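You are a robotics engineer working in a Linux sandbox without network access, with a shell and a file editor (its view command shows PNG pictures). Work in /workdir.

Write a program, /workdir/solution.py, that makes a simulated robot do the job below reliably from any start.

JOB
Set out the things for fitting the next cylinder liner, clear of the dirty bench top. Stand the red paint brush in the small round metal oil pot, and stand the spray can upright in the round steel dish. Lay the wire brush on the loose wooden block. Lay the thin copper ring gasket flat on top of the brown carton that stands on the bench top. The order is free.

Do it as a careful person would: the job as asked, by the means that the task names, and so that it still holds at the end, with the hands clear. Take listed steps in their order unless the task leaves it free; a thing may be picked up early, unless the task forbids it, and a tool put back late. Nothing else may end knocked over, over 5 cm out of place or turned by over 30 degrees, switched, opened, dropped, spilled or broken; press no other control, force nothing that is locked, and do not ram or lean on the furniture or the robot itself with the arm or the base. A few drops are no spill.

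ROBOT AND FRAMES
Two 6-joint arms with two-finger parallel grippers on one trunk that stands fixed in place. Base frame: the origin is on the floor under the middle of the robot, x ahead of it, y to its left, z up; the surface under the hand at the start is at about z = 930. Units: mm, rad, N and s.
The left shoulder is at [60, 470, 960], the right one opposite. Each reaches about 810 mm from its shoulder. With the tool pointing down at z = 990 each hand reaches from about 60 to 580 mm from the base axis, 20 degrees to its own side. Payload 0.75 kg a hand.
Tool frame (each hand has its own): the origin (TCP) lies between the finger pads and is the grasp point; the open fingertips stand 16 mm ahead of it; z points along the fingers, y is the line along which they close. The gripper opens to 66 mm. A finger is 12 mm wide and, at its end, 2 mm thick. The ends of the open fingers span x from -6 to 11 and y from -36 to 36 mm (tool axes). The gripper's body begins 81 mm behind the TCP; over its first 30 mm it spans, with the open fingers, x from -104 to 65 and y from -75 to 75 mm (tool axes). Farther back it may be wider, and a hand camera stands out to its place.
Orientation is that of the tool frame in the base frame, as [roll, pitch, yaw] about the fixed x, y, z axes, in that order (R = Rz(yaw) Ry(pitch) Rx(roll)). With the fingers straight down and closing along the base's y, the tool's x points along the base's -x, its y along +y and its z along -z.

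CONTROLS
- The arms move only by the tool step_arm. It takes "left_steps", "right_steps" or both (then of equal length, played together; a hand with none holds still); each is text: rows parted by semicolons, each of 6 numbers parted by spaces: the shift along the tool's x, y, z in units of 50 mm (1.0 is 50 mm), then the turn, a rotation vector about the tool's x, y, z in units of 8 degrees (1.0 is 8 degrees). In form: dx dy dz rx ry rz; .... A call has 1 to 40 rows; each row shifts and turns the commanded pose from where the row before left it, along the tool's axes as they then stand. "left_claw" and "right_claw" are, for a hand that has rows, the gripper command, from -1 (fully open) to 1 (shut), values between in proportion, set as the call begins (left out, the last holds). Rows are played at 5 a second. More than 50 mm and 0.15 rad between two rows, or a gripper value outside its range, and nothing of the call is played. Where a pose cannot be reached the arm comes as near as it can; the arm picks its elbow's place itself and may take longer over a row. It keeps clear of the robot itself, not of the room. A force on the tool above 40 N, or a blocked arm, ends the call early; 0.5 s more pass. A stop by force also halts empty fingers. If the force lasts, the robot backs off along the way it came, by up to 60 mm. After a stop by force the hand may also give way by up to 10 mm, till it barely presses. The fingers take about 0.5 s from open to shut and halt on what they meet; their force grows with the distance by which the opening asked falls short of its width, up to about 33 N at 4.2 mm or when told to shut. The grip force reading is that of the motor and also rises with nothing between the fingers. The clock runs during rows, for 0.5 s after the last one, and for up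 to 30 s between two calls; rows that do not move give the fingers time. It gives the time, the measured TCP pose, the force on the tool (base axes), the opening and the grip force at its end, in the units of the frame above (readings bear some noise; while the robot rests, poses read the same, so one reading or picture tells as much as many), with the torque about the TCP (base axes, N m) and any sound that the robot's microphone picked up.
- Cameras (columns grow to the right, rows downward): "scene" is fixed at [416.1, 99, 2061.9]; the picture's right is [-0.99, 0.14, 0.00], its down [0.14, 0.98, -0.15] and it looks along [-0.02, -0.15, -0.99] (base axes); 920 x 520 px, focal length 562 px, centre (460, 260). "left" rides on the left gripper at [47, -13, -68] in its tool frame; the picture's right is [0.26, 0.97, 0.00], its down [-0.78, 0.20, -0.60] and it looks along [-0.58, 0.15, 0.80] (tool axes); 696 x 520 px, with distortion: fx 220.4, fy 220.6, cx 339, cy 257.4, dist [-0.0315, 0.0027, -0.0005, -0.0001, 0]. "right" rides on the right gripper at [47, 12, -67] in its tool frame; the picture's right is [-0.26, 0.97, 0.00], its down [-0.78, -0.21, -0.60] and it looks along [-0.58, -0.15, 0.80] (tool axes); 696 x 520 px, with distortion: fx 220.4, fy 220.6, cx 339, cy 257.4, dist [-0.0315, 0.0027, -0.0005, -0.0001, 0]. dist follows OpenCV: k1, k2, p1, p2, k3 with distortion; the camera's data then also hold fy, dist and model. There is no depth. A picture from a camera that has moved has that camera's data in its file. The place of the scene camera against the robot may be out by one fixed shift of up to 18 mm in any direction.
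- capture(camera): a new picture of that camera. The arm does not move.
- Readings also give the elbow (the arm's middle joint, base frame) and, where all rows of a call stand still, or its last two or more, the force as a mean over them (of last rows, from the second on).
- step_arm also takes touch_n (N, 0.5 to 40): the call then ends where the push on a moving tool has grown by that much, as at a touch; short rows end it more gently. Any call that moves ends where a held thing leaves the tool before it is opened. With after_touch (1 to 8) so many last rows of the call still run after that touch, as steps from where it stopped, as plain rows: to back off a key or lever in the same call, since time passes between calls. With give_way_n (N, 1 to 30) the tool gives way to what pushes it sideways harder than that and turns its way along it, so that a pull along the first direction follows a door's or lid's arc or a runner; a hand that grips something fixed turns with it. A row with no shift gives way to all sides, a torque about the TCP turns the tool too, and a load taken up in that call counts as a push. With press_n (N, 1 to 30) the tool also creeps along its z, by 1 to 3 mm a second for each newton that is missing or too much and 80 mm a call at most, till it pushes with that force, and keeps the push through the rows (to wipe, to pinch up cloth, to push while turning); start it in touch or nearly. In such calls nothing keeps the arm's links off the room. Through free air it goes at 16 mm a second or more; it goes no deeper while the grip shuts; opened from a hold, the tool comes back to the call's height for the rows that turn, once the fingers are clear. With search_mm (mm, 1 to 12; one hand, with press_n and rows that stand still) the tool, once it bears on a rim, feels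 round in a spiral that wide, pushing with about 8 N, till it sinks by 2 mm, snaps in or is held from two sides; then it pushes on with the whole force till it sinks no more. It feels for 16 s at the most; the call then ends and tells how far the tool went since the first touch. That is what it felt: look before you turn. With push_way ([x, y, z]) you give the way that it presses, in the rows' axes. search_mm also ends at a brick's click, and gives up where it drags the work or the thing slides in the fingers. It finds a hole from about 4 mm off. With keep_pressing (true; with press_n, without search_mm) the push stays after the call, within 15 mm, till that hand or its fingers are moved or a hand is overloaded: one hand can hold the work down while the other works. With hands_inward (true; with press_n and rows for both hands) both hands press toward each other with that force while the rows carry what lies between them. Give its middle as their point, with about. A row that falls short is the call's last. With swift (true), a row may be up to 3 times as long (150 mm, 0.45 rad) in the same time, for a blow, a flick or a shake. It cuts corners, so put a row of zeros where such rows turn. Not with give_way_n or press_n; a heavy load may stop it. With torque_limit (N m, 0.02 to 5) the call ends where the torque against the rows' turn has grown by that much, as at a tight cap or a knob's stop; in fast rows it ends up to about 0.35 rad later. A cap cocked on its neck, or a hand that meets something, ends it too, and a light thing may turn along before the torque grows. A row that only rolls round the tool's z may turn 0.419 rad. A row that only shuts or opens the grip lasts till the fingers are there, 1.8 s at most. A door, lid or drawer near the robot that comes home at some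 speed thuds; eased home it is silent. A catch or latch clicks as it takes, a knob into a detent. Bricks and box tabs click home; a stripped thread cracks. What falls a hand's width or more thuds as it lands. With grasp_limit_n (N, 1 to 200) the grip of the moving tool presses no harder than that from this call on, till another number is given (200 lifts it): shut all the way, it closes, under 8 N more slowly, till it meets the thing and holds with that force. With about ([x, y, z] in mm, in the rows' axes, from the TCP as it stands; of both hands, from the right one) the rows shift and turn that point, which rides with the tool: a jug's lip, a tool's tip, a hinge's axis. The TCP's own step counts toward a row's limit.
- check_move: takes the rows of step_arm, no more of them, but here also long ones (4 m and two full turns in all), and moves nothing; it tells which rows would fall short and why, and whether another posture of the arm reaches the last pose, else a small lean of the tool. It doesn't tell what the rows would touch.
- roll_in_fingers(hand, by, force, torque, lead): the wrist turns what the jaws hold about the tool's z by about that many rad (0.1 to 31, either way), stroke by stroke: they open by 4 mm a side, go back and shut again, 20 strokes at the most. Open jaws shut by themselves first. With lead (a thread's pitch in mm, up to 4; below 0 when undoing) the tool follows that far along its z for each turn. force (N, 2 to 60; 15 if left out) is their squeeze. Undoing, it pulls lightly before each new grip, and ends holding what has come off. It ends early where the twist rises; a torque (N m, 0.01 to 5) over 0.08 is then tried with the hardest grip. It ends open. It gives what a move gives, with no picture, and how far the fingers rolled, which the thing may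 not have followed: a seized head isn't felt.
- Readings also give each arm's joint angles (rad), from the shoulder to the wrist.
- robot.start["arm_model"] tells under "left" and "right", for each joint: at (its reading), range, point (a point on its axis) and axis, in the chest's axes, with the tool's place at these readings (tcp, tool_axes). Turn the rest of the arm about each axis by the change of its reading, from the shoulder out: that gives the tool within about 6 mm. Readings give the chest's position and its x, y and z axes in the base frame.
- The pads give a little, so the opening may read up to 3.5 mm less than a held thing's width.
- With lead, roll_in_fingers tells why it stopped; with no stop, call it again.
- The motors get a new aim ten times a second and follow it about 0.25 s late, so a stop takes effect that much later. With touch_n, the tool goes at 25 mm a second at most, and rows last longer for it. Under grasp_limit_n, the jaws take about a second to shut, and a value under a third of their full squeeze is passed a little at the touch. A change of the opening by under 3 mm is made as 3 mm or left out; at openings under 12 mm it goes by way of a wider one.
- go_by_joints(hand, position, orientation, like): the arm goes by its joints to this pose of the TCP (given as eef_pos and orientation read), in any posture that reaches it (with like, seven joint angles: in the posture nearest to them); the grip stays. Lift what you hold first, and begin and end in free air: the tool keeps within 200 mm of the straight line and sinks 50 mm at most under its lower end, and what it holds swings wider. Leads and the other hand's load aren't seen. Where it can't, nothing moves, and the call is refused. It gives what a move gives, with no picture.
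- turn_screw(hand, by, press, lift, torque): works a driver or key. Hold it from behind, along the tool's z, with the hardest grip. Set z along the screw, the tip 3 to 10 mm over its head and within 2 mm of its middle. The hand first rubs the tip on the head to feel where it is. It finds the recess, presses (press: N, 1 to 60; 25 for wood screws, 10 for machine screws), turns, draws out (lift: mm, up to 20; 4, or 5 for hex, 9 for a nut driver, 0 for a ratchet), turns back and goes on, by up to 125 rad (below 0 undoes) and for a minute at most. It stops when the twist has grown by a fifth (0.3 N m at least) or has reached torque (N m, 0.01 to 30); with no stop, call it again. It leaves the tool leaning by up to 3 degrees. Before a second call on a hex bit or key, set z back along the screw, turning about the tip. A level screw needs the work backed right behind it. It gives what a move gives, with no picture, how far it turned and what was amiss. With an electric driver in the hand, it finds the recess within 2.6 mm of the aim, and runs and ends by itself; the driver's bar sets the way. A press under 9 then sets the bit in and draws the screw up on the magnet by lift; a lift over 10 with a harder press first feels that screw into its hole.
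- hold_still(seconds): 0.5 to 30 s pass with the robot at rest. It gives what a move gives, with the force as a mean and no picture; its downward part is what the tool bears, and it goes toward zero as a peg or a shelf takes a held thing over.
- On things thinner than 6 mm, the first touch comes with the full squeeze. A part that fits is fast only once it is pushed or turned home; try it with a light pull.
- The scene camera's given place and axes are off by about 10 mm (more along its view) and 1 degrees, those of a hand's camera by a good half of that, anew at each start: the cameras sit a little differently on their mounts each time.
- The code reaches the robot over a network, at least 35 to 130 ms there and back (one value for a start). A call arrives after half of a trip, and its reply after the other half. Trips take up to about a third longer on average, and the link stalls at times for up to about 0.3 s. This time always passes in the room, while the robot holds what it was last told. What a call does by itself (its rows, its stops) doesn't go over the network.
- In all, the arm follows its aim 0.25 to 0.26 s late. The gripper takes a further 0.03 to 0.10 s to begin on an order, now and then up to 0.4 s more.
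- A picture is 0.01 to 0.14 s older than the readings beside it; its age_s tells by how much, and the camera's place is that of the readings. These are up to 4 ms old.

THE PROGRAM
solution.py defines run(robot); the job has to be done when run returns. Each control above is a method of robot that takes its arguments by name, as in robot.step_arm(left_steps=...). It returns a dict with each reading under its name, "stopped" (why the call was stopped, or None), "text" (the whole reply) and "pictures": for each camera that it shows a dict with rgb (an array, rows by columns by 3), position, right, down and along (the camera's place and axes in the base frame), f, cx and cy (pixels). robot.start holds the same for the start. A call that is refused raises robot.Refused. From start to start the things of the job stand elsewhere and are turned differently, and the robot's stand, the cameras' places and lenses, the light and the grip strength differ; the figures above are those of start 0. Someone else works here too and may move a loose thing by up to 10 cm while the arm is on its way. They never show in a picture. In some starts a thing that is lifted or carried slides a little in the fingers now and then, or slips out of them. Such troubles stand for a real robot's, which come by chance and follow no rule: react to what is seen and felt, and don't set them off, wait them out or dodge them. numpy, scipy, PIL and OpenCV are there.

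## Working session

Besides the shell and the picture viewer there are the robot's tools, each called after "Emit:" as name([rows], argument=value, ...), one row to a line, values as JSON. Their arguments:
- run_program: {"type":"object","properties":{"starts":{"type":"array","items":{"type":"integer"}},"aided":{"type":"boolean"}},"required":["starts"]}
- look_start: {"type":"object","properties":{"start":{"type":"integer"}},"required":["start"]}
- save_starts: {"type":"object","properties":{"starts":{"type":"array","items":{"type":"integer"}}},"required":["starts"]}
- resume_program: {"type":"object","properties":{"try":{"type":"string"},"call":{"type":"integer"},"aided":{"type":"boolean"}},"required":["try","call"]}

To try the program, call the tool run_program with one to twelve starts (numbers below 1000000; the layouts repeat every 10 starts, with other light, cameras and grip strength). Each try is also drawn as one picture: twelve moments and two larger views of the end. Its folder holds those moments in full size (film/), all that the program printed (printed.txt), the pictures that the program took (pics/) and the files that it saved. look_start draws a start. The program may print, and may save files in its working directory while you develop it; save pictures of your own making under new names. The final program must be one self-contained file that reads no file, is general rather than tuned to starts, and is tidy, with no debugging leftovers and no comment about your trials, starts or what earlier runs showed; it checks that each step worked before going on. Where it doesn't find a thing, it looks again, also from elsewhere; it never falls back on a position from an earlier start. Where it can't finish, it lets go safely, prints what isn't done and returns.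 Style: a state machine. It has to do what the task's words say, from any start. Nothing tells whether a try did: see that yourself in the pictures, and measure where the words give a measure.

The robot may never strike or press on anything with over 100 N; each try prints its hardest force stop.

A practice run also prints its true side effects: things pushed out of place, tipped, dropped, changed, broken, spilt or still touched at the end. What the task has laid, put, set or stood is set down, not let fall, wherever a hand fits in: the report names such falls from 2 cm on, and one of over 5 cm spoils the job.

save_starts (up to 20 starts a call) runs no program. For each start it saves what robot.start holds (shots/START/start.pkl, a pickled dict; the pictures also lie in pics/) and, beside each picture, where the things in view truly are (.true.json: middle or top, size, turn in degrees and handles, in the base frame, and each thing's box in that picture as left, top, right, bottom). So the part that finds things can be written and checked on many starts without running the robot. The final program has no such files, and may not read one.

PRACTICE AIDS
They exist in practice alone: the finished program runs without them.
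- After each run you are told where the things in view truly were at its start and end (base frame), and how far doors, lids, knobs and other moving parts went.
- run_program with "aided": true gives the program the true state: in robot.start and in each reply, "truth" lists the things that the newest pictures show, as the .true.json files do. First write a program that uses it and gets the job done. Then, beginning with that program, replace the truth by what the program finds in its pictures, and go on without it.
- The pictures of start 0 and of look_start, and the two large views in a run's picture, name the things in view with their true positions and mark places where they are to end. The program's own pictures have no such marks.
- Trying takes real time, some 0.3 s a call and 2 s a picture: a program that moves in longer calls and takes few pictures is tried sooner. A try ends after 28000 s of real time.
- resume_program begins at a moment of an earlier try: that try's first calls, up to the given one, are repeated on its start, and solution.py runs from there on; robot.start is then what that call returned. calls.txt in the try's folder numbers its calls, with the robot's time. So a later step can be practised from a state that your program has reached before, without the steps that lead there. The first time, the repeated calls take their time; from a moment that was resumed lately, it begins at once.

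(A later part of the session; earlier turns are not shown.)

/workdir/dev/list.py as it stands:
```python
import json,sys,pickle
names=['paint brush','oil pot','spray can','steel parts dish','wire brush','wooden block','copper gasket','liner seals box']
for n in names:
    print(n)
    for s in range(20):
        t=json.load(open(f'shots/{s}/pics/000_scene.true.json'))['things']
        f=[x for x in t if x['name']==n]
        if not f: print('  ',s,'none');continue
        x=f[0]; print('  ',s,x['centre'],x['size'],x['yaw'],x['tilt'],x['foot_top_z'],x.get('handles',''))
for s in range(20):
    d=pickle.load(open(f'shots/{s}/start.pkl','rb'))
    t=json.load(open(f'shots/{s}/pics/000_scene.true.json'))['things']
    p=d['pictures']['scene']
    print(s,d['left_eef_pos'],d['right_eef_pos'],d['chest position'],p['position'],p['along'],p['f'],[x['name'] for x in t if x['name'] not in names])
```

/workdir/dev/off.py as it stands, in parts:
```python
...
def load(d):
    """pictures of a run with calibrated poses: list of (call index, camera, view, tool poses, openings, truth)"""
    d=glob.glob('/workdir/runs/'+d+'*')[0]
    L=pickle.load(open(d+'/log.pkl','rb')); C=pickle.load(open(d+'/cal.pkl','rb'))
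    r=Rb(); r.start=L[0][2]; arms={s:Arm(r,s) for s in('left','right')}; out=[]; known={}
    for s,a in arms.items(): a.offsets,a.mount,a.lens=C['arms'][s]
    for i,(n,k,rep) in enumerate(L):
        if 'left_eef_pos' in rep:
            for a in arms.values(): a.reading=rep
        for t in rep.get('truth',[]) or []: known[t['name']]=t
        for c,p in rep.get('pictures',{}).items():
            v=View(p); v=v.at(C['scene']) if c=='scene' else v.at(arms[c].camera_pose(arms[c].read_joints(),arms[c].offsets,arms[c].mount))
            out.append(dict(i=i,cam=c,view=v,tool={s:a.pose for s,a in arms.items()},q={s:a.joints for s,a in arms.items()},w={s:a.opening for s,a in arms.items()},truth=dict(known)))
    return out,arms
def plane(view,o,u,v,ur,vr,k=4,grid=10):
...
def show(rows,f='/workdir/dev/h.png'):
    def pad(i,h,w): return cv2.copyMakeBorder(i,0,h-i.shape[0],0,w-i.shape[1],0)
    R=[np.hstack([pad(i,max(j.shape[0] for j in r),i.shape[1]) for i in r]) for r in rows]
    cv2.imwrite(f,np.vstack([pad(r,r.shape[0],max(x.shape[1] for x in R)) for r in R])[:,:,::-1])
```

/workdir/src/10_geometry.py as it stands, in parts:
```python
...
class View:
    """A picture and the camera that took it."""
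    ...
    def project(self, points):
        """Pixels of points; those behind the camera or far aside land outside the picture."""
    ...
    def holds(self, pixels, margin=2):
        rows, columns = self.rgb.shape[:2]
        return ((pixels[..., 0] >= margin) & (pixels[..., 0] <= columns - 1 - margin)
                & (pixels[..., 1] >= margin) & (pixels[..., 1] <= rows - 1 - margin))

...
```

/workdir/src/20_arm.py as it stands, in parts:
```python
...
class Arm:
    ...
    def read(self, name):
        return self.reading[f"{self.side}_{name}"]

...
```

View /workdir/start0/pics/000_scene.png

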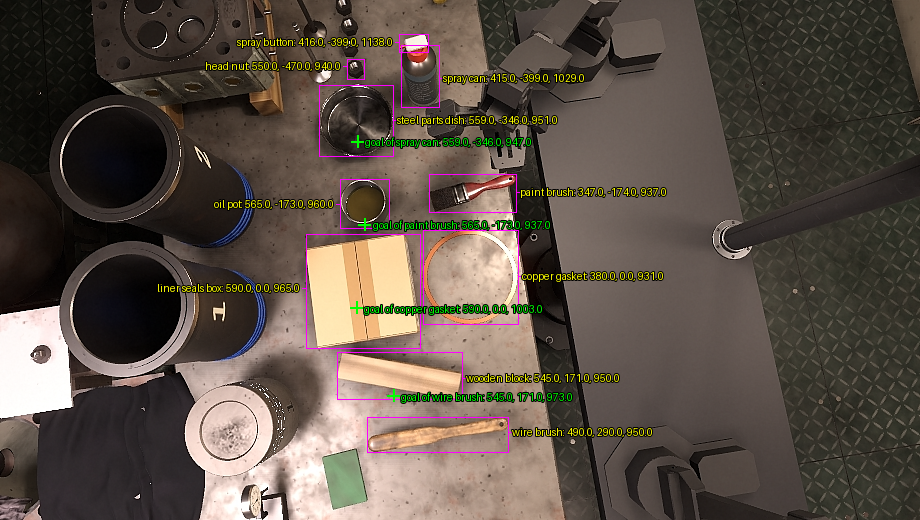

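```bash
cd /workdir; python3 dev/list.py | awk '{print}' | cut -c1-200 | head -200; ls runs/005*; ls runs/005*/pics | head -60
```

```text
paint brush
   0 [347.0, -174.0, 937.0] [176.0, 41.0, 13.0] 8.0 0 [930.0, 943.0] [[296.0, -181.0, 936.0]]
   1 [429.0, -106.0, 937.0] [176.0, 41.0, 13.0] 161.0 0 [930.0, 943.0] [[478.0, -123.0, 936.0]]
   2 [325.0, -168.0, 937.0] [176.0, 41.0, 13.0] 103.0 0 [930.0, 943.0] [[337.0, -218.0, 936.0]]
   3 [290.0, -91.0, 937.0] [176.0, 41.0, 13.0] 107.0 0 [930.0, 943.0] [[305.0, -140.0, 936.0]]
   4 [340.0, -78.0, 937.0] [176.0, 41.0, 13.0] -112.0 0 [930.0, 943.0] [[359.0, -30.0, 936.0]]
   5 [387.0, -183.0, 937.0] [176.0, 41.0, 13.0] -9.0 0 [930.0, 943.0] [[336.0, -175.0, 936.0]]
   6 [398.0, -163.0, 937.0] [176.0, 41.0, 13.0] 32.0 0 [930.0, 943.0] [[354.0, -190.0, 936.0]]
   7 [330.0, -282.0, 937.0] [176.0, 41.0, 13.0] -99.0 0 [930.0, 943.0] [[338.0, -231.0, 936.0]]
   8 [406.0, -269.0, 937.0] [176.0, 41.0, 13.0] -87.0 0 [930.0, 943.0] [[404.0, -218.0, 936.0]]
   9 [305.0, -107.0, 937.0] [176.0, 41.0, 13.0] -31.0 0 [930.0, 943.0] [[261.0, -81.0, 936.0]]
   10 [347.0, -174.0, 937.0] [176.0, 41.0, 13.0] 7.0 0 [930.0, 943.0] [[296.0, -181.0, 936.0]]
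   11 [429.0, -106.0, 937.0] [176.0, 41.0, 13.0] 161.0 0 [930.0, 943.0] [[478.0, -123.0, 936.0]]
   12 [325.0, -168.0, 937.0] [176.0, 41.0, 13.0] 104.0 0 [930.0, 943.0] [[337.0, -218.0, 936.0]]
   13 [290.0, -91.0, 937.0] [176.0, 41.0, 13.0] 107.0 0 [930.0, 943.0] [[305.0, -140.0, 936.0]]
   14 [340.0, -78.0, 937.0] [176.0, 41.0, 13.0] -112.0 0 [930.0, 943.0] [[359.0, -30.0, 936.0]]
   15 [387.0, -183.0, 937.0] [176.0, 41.0, 13.0] -9.0 0 [930.0, 943.0] [[336.0, -175.0, 936.0]]
   16 [398.0, -163.0, 937.0] [176.0, 41.0, 13.0] 32.0 0 [930.0, 943.0] [[354.0, -190.0, 936.0]]
   17 [330.0, -282.0, 937.0] [176.0, 41.0, 13.0] -99.0 0 [930.0, 943.0] [[338.0, -231.0, 936.0]]
   18 [406.0, -269.0, 937.0] [176.0, 41.0, 13.0] -87.0 0 [930.0, 943.0] [[404.0, -218.0, 936.0]]
   19 [305.0, -107.0, 937.0] [176.0, 41.0, 13.0] -31.0 0 [930.0, 943.0] [[261.0, -81.0, 936.0]]
oil pot
   0 [565.0, -173.0, 960.0] [88.0, 88.0, 60.0] 83.0 0 [930.0, 990.0] 
   1 [619.0, -125.0, 960.0] [88.0, 88.0, 60.0] 107.0 0 [930.0, 990.0] 
   2 [572.0, -28.0, 960.0] [88.0, 88.0, 60.0] 106.0 0 [930.0, 990.0] 
   3 [476.0, -23.0, 960.0] [88.0, 88.0, 60.0] -61.0 0 [930.0, 990.0] 
   4 [536.0, -24.0, 960.0] [88.0, 88.0, 60.0] -42.0 0 [930.0, 990.0] 
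   5 [609.0, -184.0, 960.0] [88.0, 88.0, 60.0] -156.0 0 [930.0, 990.0] 
   6 [578.0, -113.0, 960.0] [88.0, 88.0, 60.0] 108.0 0 [930.0, 990.0] 
   7 [690.0, -158.0, 960.0] [88.0, 88.0, 60.0] -8.0 0 [930.0, 990.0] 
   8 [578.0, -180.0, 960.0] [88.0, 88.0, 60.0] 32.0 0 [930.0, 990.0] 
   9 [473.0, -21.0, 960.0] [88.0, 88.0, 60.0] 150.0 0 [930.0, 990.0] 
   10 [565.0, -173.0, 960.0] [88.0, 88.0, 60.0] 83.0 0 [930.0, 990.0] 
   11 [619.0, -125.0, 960.0] [88.0, 88.0, 60.0] 107.0 0 [930.0, 990.0] 
   12 [572.0, -28.0, 960.0] [88.0, 88.0, 60.0] 106.0 0 [930.0, 990.0] 
   13 [476.0, -23.0, 960.0] [88.0, 88.0, 60.0] -61.0 0 [930.0, 990.0] 
   14 [536.0, -24.0, 960.0] [88.0, 88.0, 60.0] -42.0 0 [930.0, 990.0] 
   15 [609.0, -184.0, 960.0] [88.0, 88.0, 60.0] -156.0 0 [930.0, 990.0] 
   16 [578.0, -113.0, 960.0] [88.0, 88.0, 60.0] 108.0 0 [930.0, 990.0] 
   17 [690.0, -158.0, 960.0] [88.0, 88.0, 60.0] -8.0 0 [930.0, 990.0] 
   18 [578.0, -180.0, 960.0] [88.0, 88.0, 60.0] 32.0 0 [930.0, 990.0] 
   19 [473.0, -21.0, 960.0] [88.0, 88.0, 60.0] 150.0 0 [930.0, 990.0] 
spray can
   0 [415.0, -399.0, 1029.0] [65.0, 65.0, 199.0] 47.0 0 [930.0, 1129.0] 
   1 [371.0, -293.0, 1029.0] [65.0, 65.0, 199.0] -1.0 0 [930.0, 1129.0] 
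   2 [259.0, -303.0, 1029.0] [65.0, 65.0, 199.0] -1.0 0 [930.0, 1129.0] 
   3 [351.0, -263.0, 1029.0] [65.0, 65.0, 199.0] 143.0 0 [930.0, 1129.0] 
   4 [353.0, -342.0, 1029.0] [65.0, 65.0, 199.0] -146.0 0 [930.0, 1129.0] 
   5 [364.0, -288.0, 1029.0] [65.0, 65.0, 199.0] -91.0 0 [930.0, 1129.0] 
   6 [439.0, -387.0, 1029.0] [65.0, 65.0, 199.0] 178.0 0 [930.0, 1129.0] 
   7 [409.0, -451.0, 1029.0] [65.0, 65.0, 199.0] -5.0 0 [930.0, 1129.0] 
   8 [346.0, -494.0, 1029.0] [65.0, 65.0, 199.0] -119.0 0 [930.0, 1129.0] 
   9 [403.0, -355.0, 1029.0] [65.0, 65.0, 199.0] -138.0 0 [930.0, 1129.0] 
   10 [415.0, -399.0, 1029.0] [65.0, 65.0, 199.0] 47.0 0 [930.0, 1129.0] 
   11 [371.0, -293.0, 1029.0] [65.0, 65.0, 199.0] -1.0 0 [930.0, 1129.0] 
   12 [259.0, -303.0, 1029.0] [65.0, 65.0, 199.0] -1.0 0 [930.0, 1129.0] 
   13 [351.0, -263.0, 1029.0] [65.0, 65.0, 199.0] 143.0 0 [930.0, 1129.0] 
   14 [353.0, -342.0, 1029.0] [65.0, 65.0, 199.0] -146.0 0 [930.0, 1129.0] 
   15 [364.0, -288.0, 1029.0] [65.0, 65.0, 199.0] -91.0 0 [930.0, 1129.0] 
   16 [439.0, -387.0, 1029.0] [65.0, 65.0, 199.0] 178.0 0 [930.0, 1129.0] 
   17 [409.0, -451.0, 1029.0] [65.0, 65.0, 199.0] -5.0 0 [930.0, 1129.0] 
   18 [346.0, -494.0, 1029.0] [65.0, 65.0, 199.0] -119.0 0 [930.0, 1129.0] 
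   19 [403.0, -355.0, 1029.0] [65.0, 65.0, 199.0] -138.0 0 [930.0, 1129.0] 
steel parts dish
   0 [559.0, -346.0, 951.0] [150.0, 146.0, 42.0] -3.0 0 [930.0, 972.0] 
   1 [617.0, -276.0, 951.0] [150.0, 146.0, 42.0] -6.0 0 [930.0, 972.0] 
   2 [505.0, -191.0, 951.0] [150.0, 146.0, 42.0] -81.0 0 [930.0, 972.0] 
   3 [564.0, -197.0, 951.0] [150.0, 146.0, 42.0] 2.0 0 [930.0, 972.0] 
   4 [501.0, -193.0, 951.0] [150.0, 146.0, 42.0] -95.0 0 [930.0, 972.0] 
   5 [568.0, -340.0, 951.0] [150.0, 146.0, 42.0] -169.0 0 [930.0, 972.0] 
   6 [652.0, -297.0, 951.0] [150.0, 146.0, 42.0] 165.0 0 [930.0, 972.0] 
   7 [591.0, -353.0, 951.0] [150.0, 146.0, 42.0] -97.0 0 [930.0, 972.0] 
   8 [587.0, -349.0, 951.0] [150.0, 146.0, 42.0] -17.0 0 [930.0, 972.0] 
   9 [502.0, -174.0, 951.0] [150.0, 146.0, 42.0] 5.0 0 [930.0, 972.0] 
   10 [559.0, -346.0, 951.0] [150.0, 146.0, 42.0] -3.0 0 [930.0, 972.0] 
   11 [617.0, -276.0, 951.0] [150.0, 146.0, 42.0] -6.0 0 [930.0, 972.0] 
   12 [505.0, -191.0, 951.0] [150.0, 146.0, 42.0] -81.0 0 [930.0, 972.0] 
   13 [564.0, -197.0, 951.0] [150.0, 146.0, 42.0] 2.0 0 [930.0, 972.0] 
   14 [501.0, -193.0, 951.0] [150.0, 146.0, 42.0] -95.0 0 [930.0, 972.0] 
   15 [568.0, -340.0, 951.0] [150.0, 146.0, 42.0] -169.0 0 [930.0, 972.0] 
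   16 [652.0, -297.0, 951.0] [150.0, 146.0, 42.0] 165.0 0 [930.0, 972.0] 
   17 [591.0, -353.0, 951.0] [150.0, 146.0, 42.0] -97.0 0 [930.0, 972.0] 
   18 [587.0, -349.0, 951.0] [150.0, 146.0, 42.0] -17.0 0 [930.0, 972.0] 
   19 [502.0, -174.0, 951.0] [150.0, 146.0, 42.0] 5.0 0 [930.0, 972.0] 
wire brush
   0 [490.0, 290.0, 950.0] [266.0, 30.0, 40.0] 0.0 0 [930.0, 970.0] [[414.0, 290.0, 963.0]]
   1 [593.0, 390.0, 950.0] [266.0, 30.0, 40.0] 110.0 0 [930.0, 970.0] [[620.0, 319.0, 963.0]]
   2 [453.0, 528.0, 950.0] [266.0, 30.0, 40.0] -6.0 0 [930.0, 970.0] [[377.0, 535.0, 963.0]]
   3 [446.0, 498.0, 950.0] [266.0, 30.0, 40.0] -34.0 0 [930.0, 970.0] [[383.0, 540.0, 963.0]]
   4 [488.0, 468.0, 950.0] [266.0, 30.0, 40.0] -119.0 0 [930.0, 970.0] [[525.0, 534.0, 963.0]]
   5 [543.0, 352.0, 950.0] [266.0, 30.0, 40.0] -55.0 0 [930.0, 970.0] [[499.0, 414.0, 963.0]]
   6 [579.0, 416.0, 950.0] [266.0, 30.0, 40.0] -77.0 0 [930.0, 970.0] [[562.0, 490.0, 963.0]]
   7 [499.0, 268.0, 950.0] [266.0, 30.0, 40.0] 14.0 0 [930.0, 970.0] [[425.0, 249.0, 963.0]]
   8 [518.0, 402.0, 950.0] [266.0, 30.0, 40.0] -67.0 0 [930.0, 970.0] [[489.0, 472.0, 963.0]]
   9 [461.0, 443.0, 950.0] [266.0, 30.0, 40.0] -24.0 0 [930.0, 970.0] [[392.0, 474.0, 963.0]]
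   10 [490.0, 290.0, 950.0] [266.0, 30.0, 40.0] 0.0 0 [930.0, 970.0] [[414.0, 290.0, 963.0]]
   11 [593.0, 390.0, 950.0] [266.0, 30.0, 40.0] 110.0 0 [930.0, 970.0] [[619.0, 319.0, 963.0]]
   12 [453.0, 528.0, 950.0] [266.0, 30.0, 40.0] -6.0 0 [930.0, 970.0] [[377.0, 535.0, 963.0]]
   13 [446.0, 498.0, 950.0] [266.0, 30.0, 40.0] -34.0 0 [930.0, 970.0] [[383.0, 540.0, 963.0]]
   14 [488.0, 468.0, 950.0] [266.0, 30.0, 40.0] -119.0 0 [930.0, 970.0] [[525.0, 534.0, 963.0]]
   15 [543.0, 352.0, 950.0] [266.0, 30.0, 40.0] -55.0 0 [930.0, 970.0] [[499.0, 414.0, 963.0]]
   16 [579.0, 416.0, 950.0] [266.0, 30.0, 40.0] -77.0 0 [930.0, 970.0] [[562.0, 490.0, 963.0]]
   17 [499.0, 268.0, 950.0] [266.0, 30.0, 40.0] 14.0 0 [930.0, 970.0] [[425.0, 249.0, 963.0]]
   18 [518.0, 402.0, 950.0] [266.0, 30.0, 40.0] -67.0 0 [930.0, 970.0] [[489.0, 472.0, 963.0]]
   19 [461.0, 443.0, 950.0] [266.0, 30.0, 40.0] -24.0 0 [930.0, 970.0] [[392.0, 474.0, 963.0]]
wooden block
   0 [545.0, 171.0, 950.0] [235.0, 50.0, 40.0] 161.0 0 [930.0, 970.0] 
   1 [600.0, 170.0, 950.0] [235.0, 50.0, 40.0] 0.0 0 [930.0, 970.0] 
   2 [539.0, 297.0, 950.0] [235.0, 50.0, 40.0] 177.0 0 [930.0, 970.0] 
   3 [508.0, 351.0, 950.0] [235.0, 50.0, 40.0] -7.0 0 [930.0, 970.0] 
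   4 [500.0, 270.0, 950.0] [235.0, 50.0, 40.0] 0.0 0 [930.0, 970.0] 
   5 [573.0, 165.0, 950.0] [235.0, 50.0, 40.0] -180.0 0 [930.0, 970.0] 
   6 [584.0, 203.0, 950.0] [235.0, 50.0, 40.0] 178.0 0 [930.0, 970.0] 
   7 [550.0, 120.0, 950.0] [235.0, 50.0, 40.0] 0.0 0 [930.0, 970.0] 
   8 [561.0, 172.0, 950.0] [235.0, 50.0, 40.0] 179.0 0 [930.0, 970.0] 
   9 [542.0, 294.0, 950.0] [235.0, 50.0, 40.0] -5.0 0 [930.0, 970.0] 
   10 [545.0, 171.0, 950.0] [235.0, 50.0, 40.0] 161.0 0 [930.0, 970.0] 
   11 [600.0, 170.0, 950.0] [235.0, 50.0, 40.0] 0.0 0 [930.0, 970.0] 
   12 [539.0, 297.0, 950.0] [235.0, 50.0, 40.0] 177.0 0 [930.0, 970.0] 
   13 [508.0, 351.0, 950.0] [235.0, 50.0, 40.0] -7.0 0 [930.0, 970.0] 
   14 [500.0, 270.0, 950.0] [235.0, 50.0, 40.0] 0.0 0 [930.0, 970.0] 
   15 [573.0, 165.0, 950.0] [235.0, 50.0, 40.0] -180.0 0 [930.0, 970.0] 
   16 [584.0, 203.0, 950.0] [235.0, 50.0, 40.0] 178.0 0 [930.0, 970.0] 
   17 [550.0, 120.0, 950.0] [235.0, 50.0, 40.0] 0.0 0 [930.0, 970.0] 
   18 [561.0, 172.0, 950.0] [235.0, 50.0, 40.0] 179.0 0 [930.0, 970.0] 
   19 [542.0, 294.0, 950.0] [235.0, 50.0, 40.0] -5.0 0 [930.0, 970.0] 
copper gasket
   0 [380.0, 0.0, 931.0] [192.0, 192.0, 2.0] -90.0 0 [930.0, 932.0] 
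   1 [430.0, 50.0, 931.0] [192.0, 192.0, 2.0] -90.0 0 [930.0, 932.0] 
   2 [330.0, 150.0, 931.0] [192.0, 192.0, 2.0] -90.0 0 [930.0, 932.0] 
   3 [309.0, 154.0, 931.0] [192.0, 192.0, 2.0] 10.0 0 [930.0, 932.0] 
   4 [330.0, 150.0, 931.0] [192.0, 192.0, 2.0] -90.0 0 [930.0, 932.0] 
   5 [380.0, 0.0, 931.0] [192.0, 192.0, 2.0] -90.0 0 [930.0, 932.0] 
   6 [399.0, 12.0, 931.0] [192.0, 192.0, 2.0] 0.0 0 [930.0, 932.0] 
   7 [380.0, 0.0, 931.0] [192.0, 192.0, 2.0] -90.0 0 [930.0, 932.0] 
   8 [380.0, 0.0, 931.0] [192.0, 192.0, 2.0] -90.0 0 [930.0, 932.0] 
   9 [330.0, 150.0, 931.0] [192.0, 192.0, 2.0] -90.0 0 [930.0, 932.0] 
   10 [380.0, 0.0, 931.0] [192.0, 192.0, 2.0] -90.0 0 [930.0, 932.0] 
   11 [430.0, 50.0, 931.0] [192.0, 192.0, 2.0] -90.0 0 [930.0, 932.0] 
   12 [330.0, 150.0, 931.0] [192.0, 192.0, 2.0] -90.0 0 [930.0, 932.0] 
   13 [309.0, 154.0, 931.0] [192.0, 192.0, 2.0] 10.0 0 [930.0, 932.0] 
   14 [330.0, 150.0, 931.0] [192.0, 192.0, 2.0] -90.0 0 [930.0, 932.0] 
   15 [380.0, 0.0, 931.0] [192.0, 192.0, 2.0] -90.0 0 [930.0, 932.0] 
   16 [399.0, 12.0, 931.0] [192.0, 192.0, 2.0] 0.0 0 [930.0, 932.0] 
   17 [380.0, 0.0, 931.0] [192.0, 192.0, 2.0] -90.0 0 [930.0, 932.0] 
   18 [380.0, 0.0, 931.0] [192.0, 192.0, 2.0] -90.0 0 [930.0, 932.0] 
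   19 [330.0, 150.0, 931.0] [192.0, 192.0, 2.0] -90.0 0 [930.0, 932.0] 
liner seals box
   0 [590.0, 0.0, 965.0] [190.0, 190.0, 70.0] -90.0 0 [930.0, 1000.0] 
   1 [640.0, 50.0, 965.0] [190.0, 190.0, 70.0] -90.0 0 [930.0, 1000.0] 
   2 [540.0, 150.0, 965.0] [190.0, 190.0, 70.0] -90.0 0 [930.0, 1000.0] 
   3 [540.0, 150.0, 965.0] [190.0, 190.0, 70.0] -90.0 0 [930.0, 1000.0] 
   4 [540.0, 150.0, 965.0] [190.0, 190.0, 70.0] -90.0 0 [930.0, 1000.0] 
   5 [590.0, 0.0, 965.0] [190.0, 190.0, 70.0] -90.0 0 [930.0, 1000.0] 
   6 [640.0, 50.0, 965.0] [190.0, 190.0, 70.0] -90.0 0 [930.0, 1000.0] 
   7 [590.0, 0.0, 965.0] [190.0, 190.0, 70.0] -90.0 0 [930.0, 1000.0] 
   8 [590.0, 0.0, 965.0] [190.0, 190.0, 70.0] -90.0 0 [930.0, 1000.0] 
   9 [540.0, 150.0, 965.0] [190.0, 190.0, 70.0] -90.0 0 [930.0, 1000.0] 
   10 [590.0, 0.0, 965.0] [190.0, 190.0, 70.0] -90.0 0 [930.0, 1000.0] 
   11 [640.0, 50.0, 965.0] [190.0, 190.0, 70.0] -90.0 0 [930.0, 1000.0] 
   12 [540.0, 150.0, 965.0] [190.0, 190.0, 70.0] -90.0 0 [930.0, 1000.0] 
   13 [540.0, 150.0, 965.0] [190.0, 190.0, 70.0] -90.0 0 [930.0, 1000.0] 
   14 [540.0, 150.0, 965.0] [190.0, 190.0, 70.0] -90.0 0 [930.0, 1000.0] 
   15 [590.0, 0.0, 965.0] [190.0, 190.0, 70.0] -90.0 0 [930.0, 1000.0] 
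   16 [640.0, 50.0, 965.0] [190.0, 190.0, 70.0] -90.0 0 [930.0, 1000.0] 
   17 [590.0, 0.0, 965.0] [190.0, 190.0, 70.0] -90.0 0 [930.0, 1000.0] 
   18 [590.0, 0.0, 965.0] [190.0, 190.0, 70.0] -90.0 0 [930.0, 1000.0] 
   19 [540.0, 150.0, 965.0] [190.0, 190.0, 70.0] -90.0 0 [930.0, 1000.0] 
0 [300.6, 470.0, 1175.9] [302.1, -185.2, 1178.5] [0.2, 0.1, 959.9] [ 416.1   99.  2061.9] [-0.0213 -0.1511 -0.9883] 561.7 ['spray button', 'spanner drawer', 'head nut']
1 [264.4, 120.8, 1177.7] [258.9, -131.1, 1178.9] [-0.1, -0.2, 959.9] [ 323.5   43.4 2058.5] [ 0.1347  0.0197 -0.9907] 636.0 ['spray button']
2 [255.0, 139.1, 1178.1] [271.5, -102.8, 1177.6] [0.2, -0.1, 960.0] [ 465.8  -40.  2000.4] [-0.1447  0.0858 -0.9858] 530.2 ['spray button', 'head nut', 'spanner drawer', 'head nut', 'inlet valve']
3 [282.3, 214.8, 1178.8] [300.5, -469.9, 1158.1] [0.1, 0.1, 960.1] [ 656.5   41.  2042.6] [-0.3159 -0.0211 -0.9486] 665.3 ['spray button', 'rubber mallet', 'head nut', 'head nut', 'head nut', 'exhaust
4 [293.0, 199.8, 1178.9] [300.7, -470.3, 1158.1] [-0.0, 0.0, 959.8] [ 635.9  -88.  2046.7] [-0.2479  0.0742 -0.9659] 714.3 ['spray button', 'head nut', 'head nut', 'rubber mallet', 'head nut', 'exhaus
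5 [300.1, 470.0, 1175.7] [258.3, -132.9, 1178.3] [-0.1, 0.1, 960.0] [ 395.5 -232.1 2039.3] [ 0.0033  0.2026 -0.9793] 537.6 ['spray button']
6 [300.7, 469.7, 1172.6] [260.7, -127.2, 1178.3] [0.2, 0.0, 959.9] [ 399.4  153.7 2099.4] [ 0.0232 -0.0942 -0.9953] 422.8 ['spray button']
7 [300.6, 470.2, 1158.2] [279.1, -218.6, 1202.3] [-0.1, -0.3, 960.1] [ 642.5  198.5 2016.1] [-0.2692 -0.2146 -0.9389] 577.4 ['spray button', 'lamp switch', 'spanner drawer']
8 [300.6, 470.1, 1175.0] [253.1, -141.6, 1178.0] [-0.1, 0.0, 960.1] [ 361.3  -94.5 2095.1] [ 0.0541  0.0362 -0.9979] 651.5 ['spray button']
9 [307.1, 176.5, 1178.0] [271.9, -102.4, 1178.0] [0.0, 0.0, 960.1] [ 623.7 -203.3 1948. ] [-0.2246  0.2026 -0.9532] 668.7 ['spray button', 'head nut', 'spanner drawer', 'head nut', 'inlet valve']
10 [300.8, 469.5, 1176.1] [258.8, -132.0, 1178.3] [-0.2, 0.2, 960.0] [ 620.5   10.5 2038.5] [-0.2374  0.0034 -0.9714] 687.0 ['spray button']
11 [300.6, 470.7, 1176.1] [264.1, -119.6, 1178.4] [-0.0, 0.1, 960.2] [ 665.4  249.3 2029.1] [-0.2142 -0.1816 -0.9598] 581.4 ['spray button']
12 [291.1, 203.3, 1178.7] [300.7, -469.9, 1158.1] [-0.2, 0.1, 960.0] [ 580.4  353.1 2004.6] [-0.1808 -0.2442 -0.9527] 471.1 ['spray button', 'rubber mallet', 'head nut', 'head nut', 'head nut', 'exhau
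13 [259.8, 129.3, 1178.1] [300.3, -469.7, 1157.8] [-0.1, 0.1, 960.0] [ 383.8 -205.5 2058.5] [-0.0748  0.2321 -0.9698] 542.6 ['spray button', 'rubber mallet', 'head nut', 'head nut', 'head nut', 'exhau
14 [292.7, 199.4, 1178.9] [300.9, -470.2, 1158.2] [-0.0, 0.0, 960.1] [ 690.3  -37.  2035.6] [-0.3243  0.0473 -0.9448] 714.3 ['spray button', 'head nut', 'head nut', 'rubber mallet', 'head nut', 'exhau
15 [300.2, 470.1, 1175.7] [254.0, -140.2, 1178.0] [-0.1, 0.2, 959.9] [ 580.6    5.1 2059.7] [-0.1702  0.0147 -0.9853] 714.3 ['spray button']
16 [300.4, 469.9, 1172.2] [265.7, -117.1, 1178.2] [-0.2, -0.1, 960.0] [ 407.2  225.1 2090.5] [-0.0075 -0.1887 -0.982 ] 417.2 ['spray button']
17 [300.5, 470.2, 1174.4] [307.9, -175.6, 1177.8] [-0.2, 0.1, 960.1] [ 743.9  173.2 1989.2] [-0.3711 -0.1767 -0.9116] 599.9 ['spray button', 'spanner drawer', 'head nut']
18 [300.5, 470.2, 1175.7] [276.4, -221.9, 1179.2] [0.0, -0.1, 960.1] [ 651.2   96.8 2068.6] [-0.2505 -0.0881 -0.9641] 676.4 ['spray button', 'spanner drawer', 'head nut']
19 [261.8, 127.1, 1177.8] [300.6, -470.1, 1158.3] [0.0, -0.0, 960.1] [ 687.6  -69.4 1995.8] [-0.3484  0.0379 -0.9366] 699.7 ['spray button', 'rubber mallet', 'head nut', 'head nut', 'head nut', 'exhau
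cal.pkl
calls.txt
film
film.png
log.pkl
notes.txt
pics
printed.txt
solution.py
000_left.json
000_left.png
000_right.json
000_right.png
000_scene.json
000_scene.png
006_scene.json
006_scene.png
009_left.json
009_left.png
013_left.json
013_left.png
017_left.json
017_left.png
021_left.json
021_left.png
025_left.json
025_left.png
029_left.json
029_left.png
030_scene.json
030_scene.png
037_left.json
037_left.png
049_left.json
049_left.png
054_left.json
054_left.png
055_scene.json
055_scene.png
062_left.json
062_left.png
063_scene.json
063_scene.png
066_left.json
066_left.png
069_left.json
069_left.png
070_scene.json
070_scene.png
072_left.json
072_left.png
073_scene.json
073_scene.png
075_left.json
075_left.png
076_scene.json
076_scene.png
079_scene.json
079_scene.png
083_left.json
083_left.png
084_scene.json
084_scene.png
086_scene.json
086_scene.png
089_left.json
089_left.png
090_scene.json
090_scene.png
```

```bash
cd /workdir; cat > dev/lay.py <<'EOF'
exec(open('/workdir/dev/off.py').read())
ims=[]
for s in map(int,sys.argv[1:]):
    d=pickle.load(open(f'/workdir/shots/{s}/start.pkl','rb')); v=View(d['pictures']['scene'])
    im=plane(v,(0,0,945),(0,-1,0),(1,0,0),(-700,700),(150,950),k=0.65,grid=100); cv2.putText(im,str(s),(20,40),0,1,(255,255,0),2); ims.append(im)
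show([ims[i:i+2] for i in range(0,len(ims),2)])
EOF
python3 dev/lay.py 0 1 2 3 4 5
```

```text
(no output)
```

View /workdir/dev/h.png

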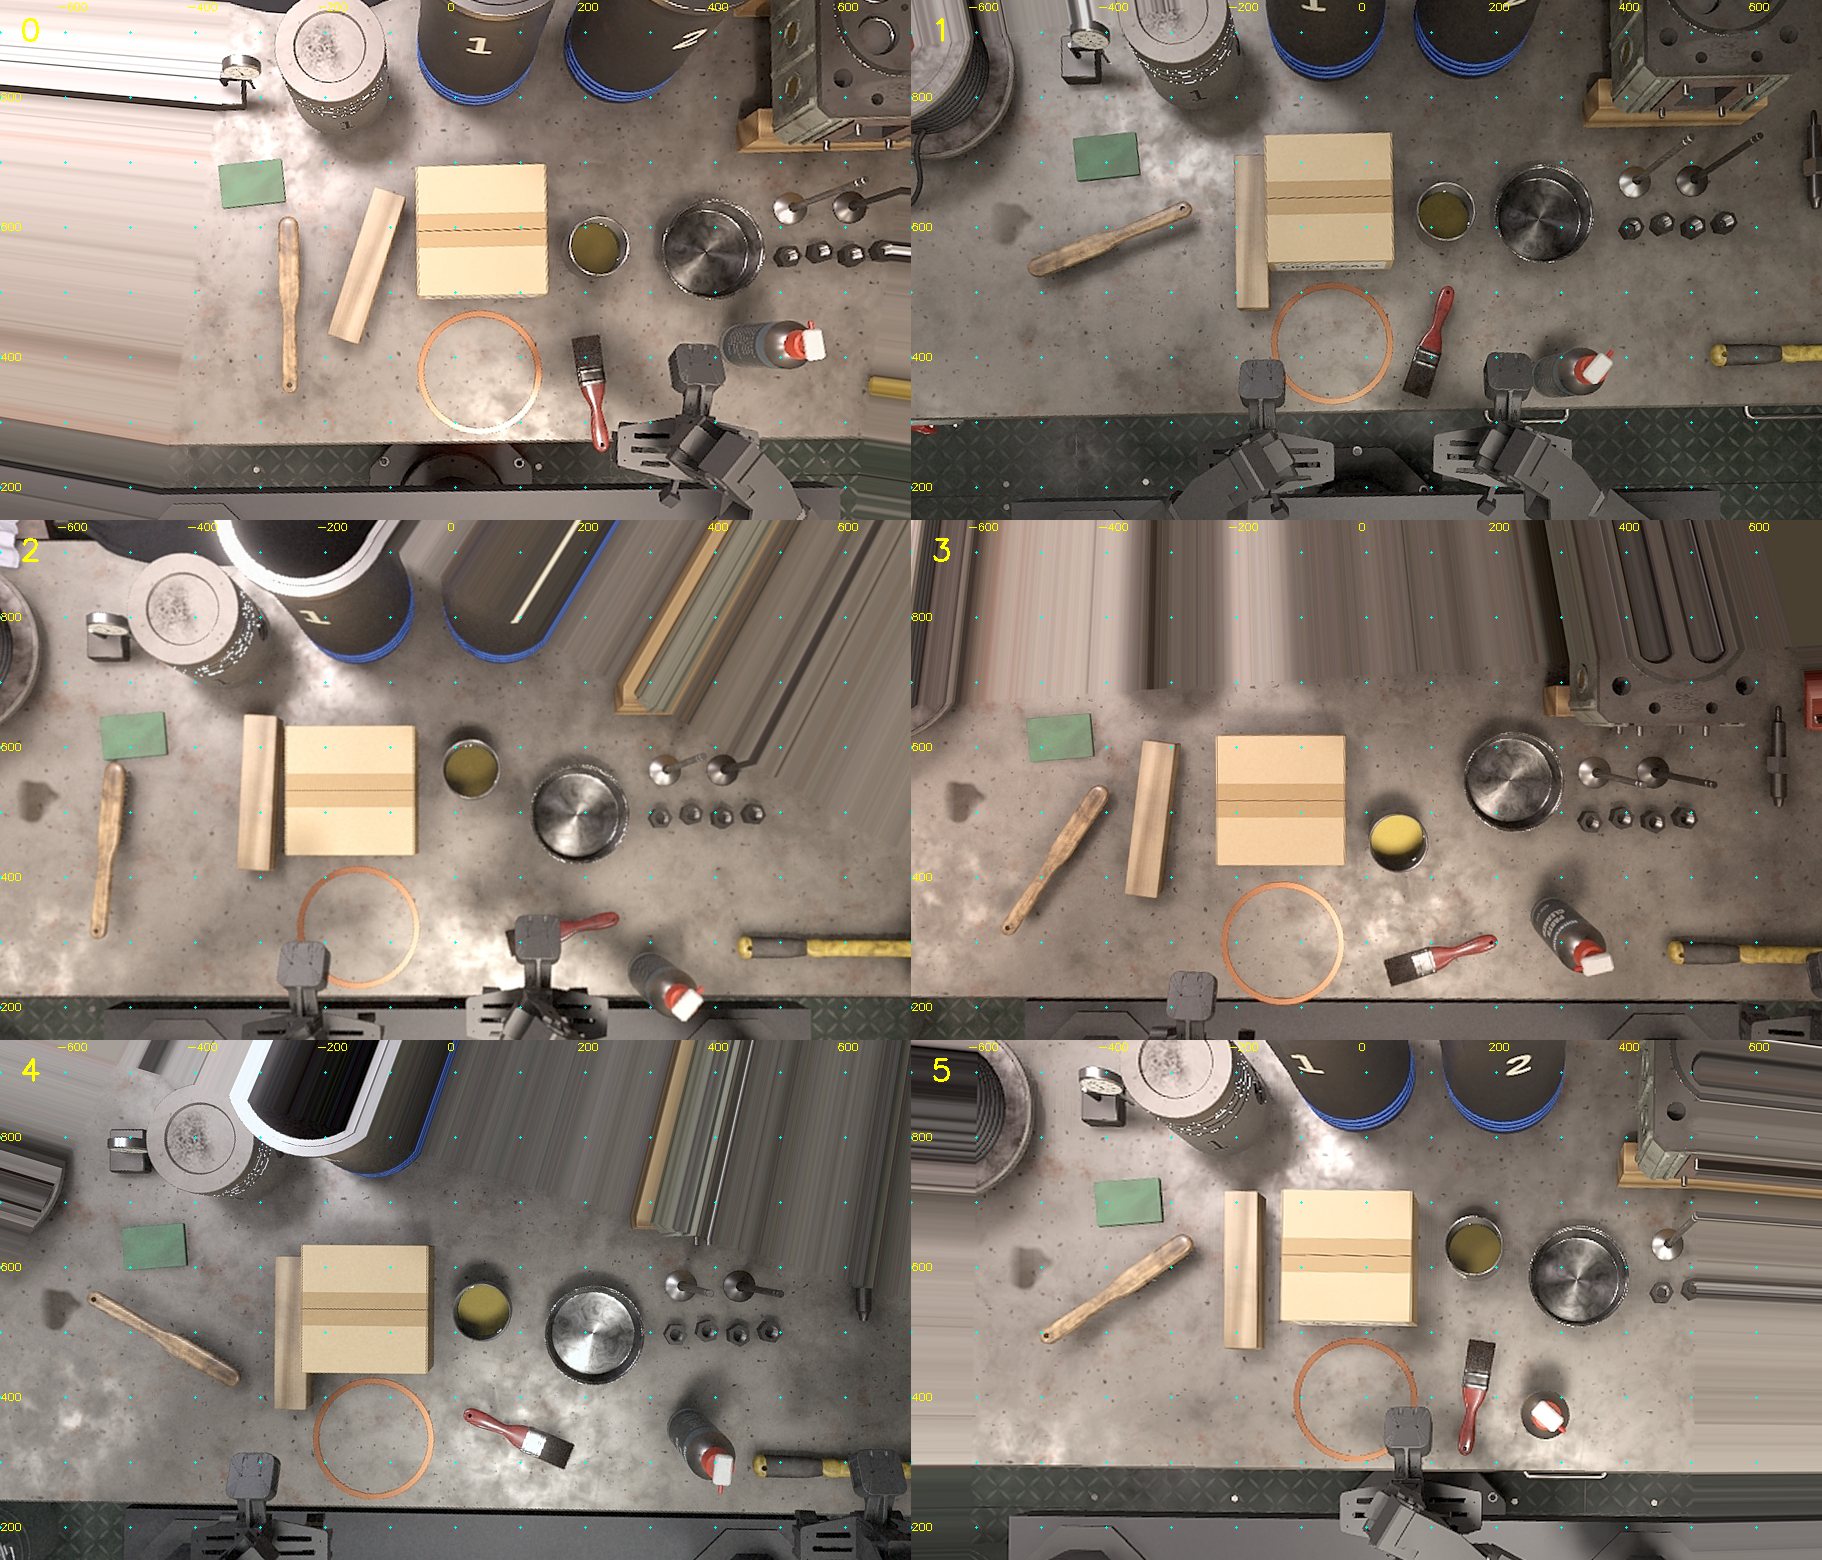

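```bash
cd /workdir; cat > dev/shape.py <<'EOF'
exec(open('/workdir/dev/off.py').read())
P,arms=load('005')
def best(name,z):
    out=[]
    for p in P:
        if p['cam']=='scene' or name not in p['truth']: continue
        t=p['truth'][name]; c=np.array([*t['centre'][:2],z]); v=p['view']
        if v.holds(v.project(c),60): out.append((np.linalg.norm(c-v.position),p['i'],p,t))
    return sorted(out,key=lambda o:o[0])
rows=[]
for name,z,L in(('paint brush',940,100),('wire brush',968,145)):
    ims=[]
    for d,i,p,t in best(name,z)[:4]:
        a=np.radians(t['yaw']); u=np.array([np.cos(a),np.sin(a),0]); w=np.array([-u[1],u[0],0])
        im=plane(p['view'],(*t['centre'][:2],z),u,w,(-L,L),(-40,40),k=3); cv2.putText(im,f'{i} {d:.0f}',(30,30),0,0.6,(255,255,255),1); ims.append(im)
    rows+= [ims[:2],ims[2:]]
ims=[]
for p in P:
    if p['cam']=='scene' and p['i'] in(79,84):
        T=p['tool']['left']; ims.append(plane(p['view'],T[:3,3],T[:3,2],T[:3,0],(-330,30),(-130,110),k=2.2,grid=20))
rows.append(ims)
show([r for r in rows if r])
EOF
python3 dev/shape.py
```

```text
(no output)
```

View /workdir/dev/h.png

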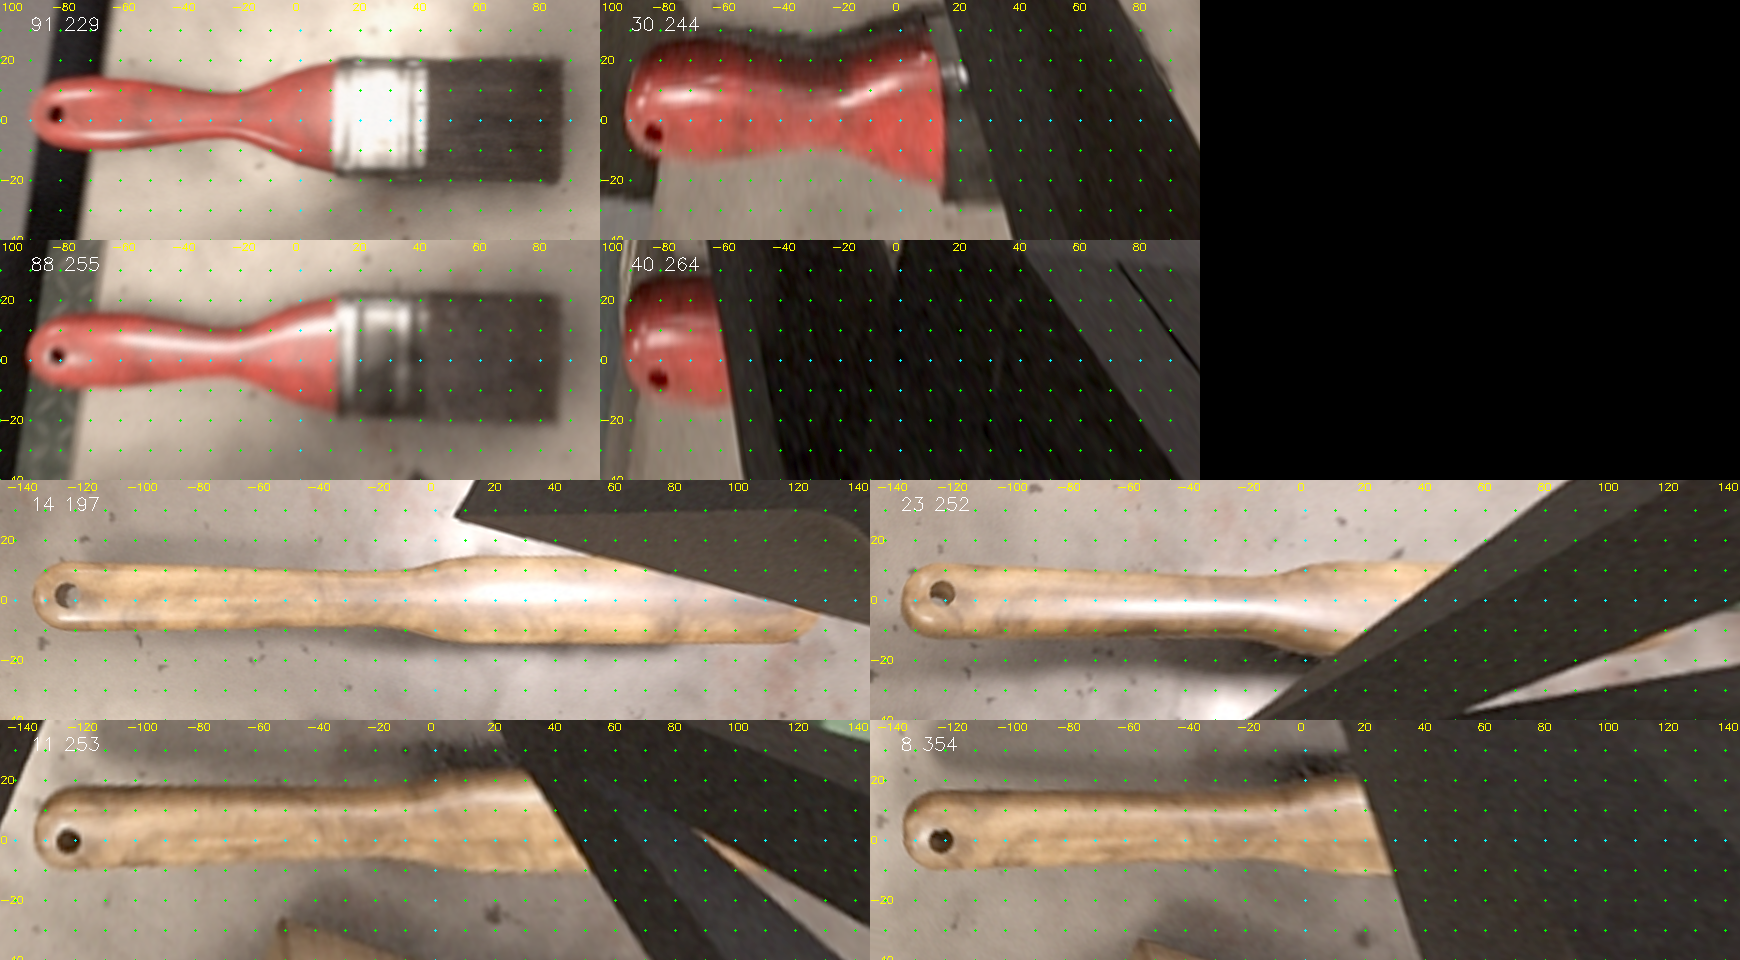

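```bash
cd /workdir; cat > dev/shape.py <<'EOF'
exec(open('/workdir/dev/off.py').read())
P,arms=load('005')
ims=[]
for p in P:
    T=p['tool']['left']
    if p['cam']=='scene' and abs(T[2,2])<0.1:
        im=plane(p['view'],T[:3,3],T[:3,2],T[:3,0],(-400,30),(-130,110),k=2,grid=20); cv2.putText(im,str(p['i']),(30,30),0,0.6,(255,255,255),1); ims.append(im)
        print(p['i'],np.degrees(p['q']['left']))
show([[ims[0],ims[-3]]])
print(np.degrees(arms['left'].lowest),np.degrees(arms['left'].highest),arms['left'].crank)
EOF
python3 dev/shape.py
```

```text
51 [-98.89  31.01 117.55  99.99  83.87 120.8 ]
57 [-93.01  31.94 115.17 105.36  80.38 121.66]
60 [-93.04  27.69 115.66 104.18  79.34 125.88]
63 [-93.11  16.38 113.35 101.21  76.16 139.25]
65 [-93.16  16.21 113.02 101.07  76.12 139.36]
69 [-66.21  38.74  70.65  94.39  65.54 160.64]
71 [-66.12  40.97  72.59  96.39  66.01 155.47]
75 [-66.09  41.22  72.85  96.78  66.13 155.31]
78 [-70.65  30.51  68.06  89.17  69.31 171.99]
[-166.41  -98.27   26.06 -166.41 -100.99 -166.41] [166.41  64.27 153.94 166.41 121.99 166.41] 0.19579682325108233
```

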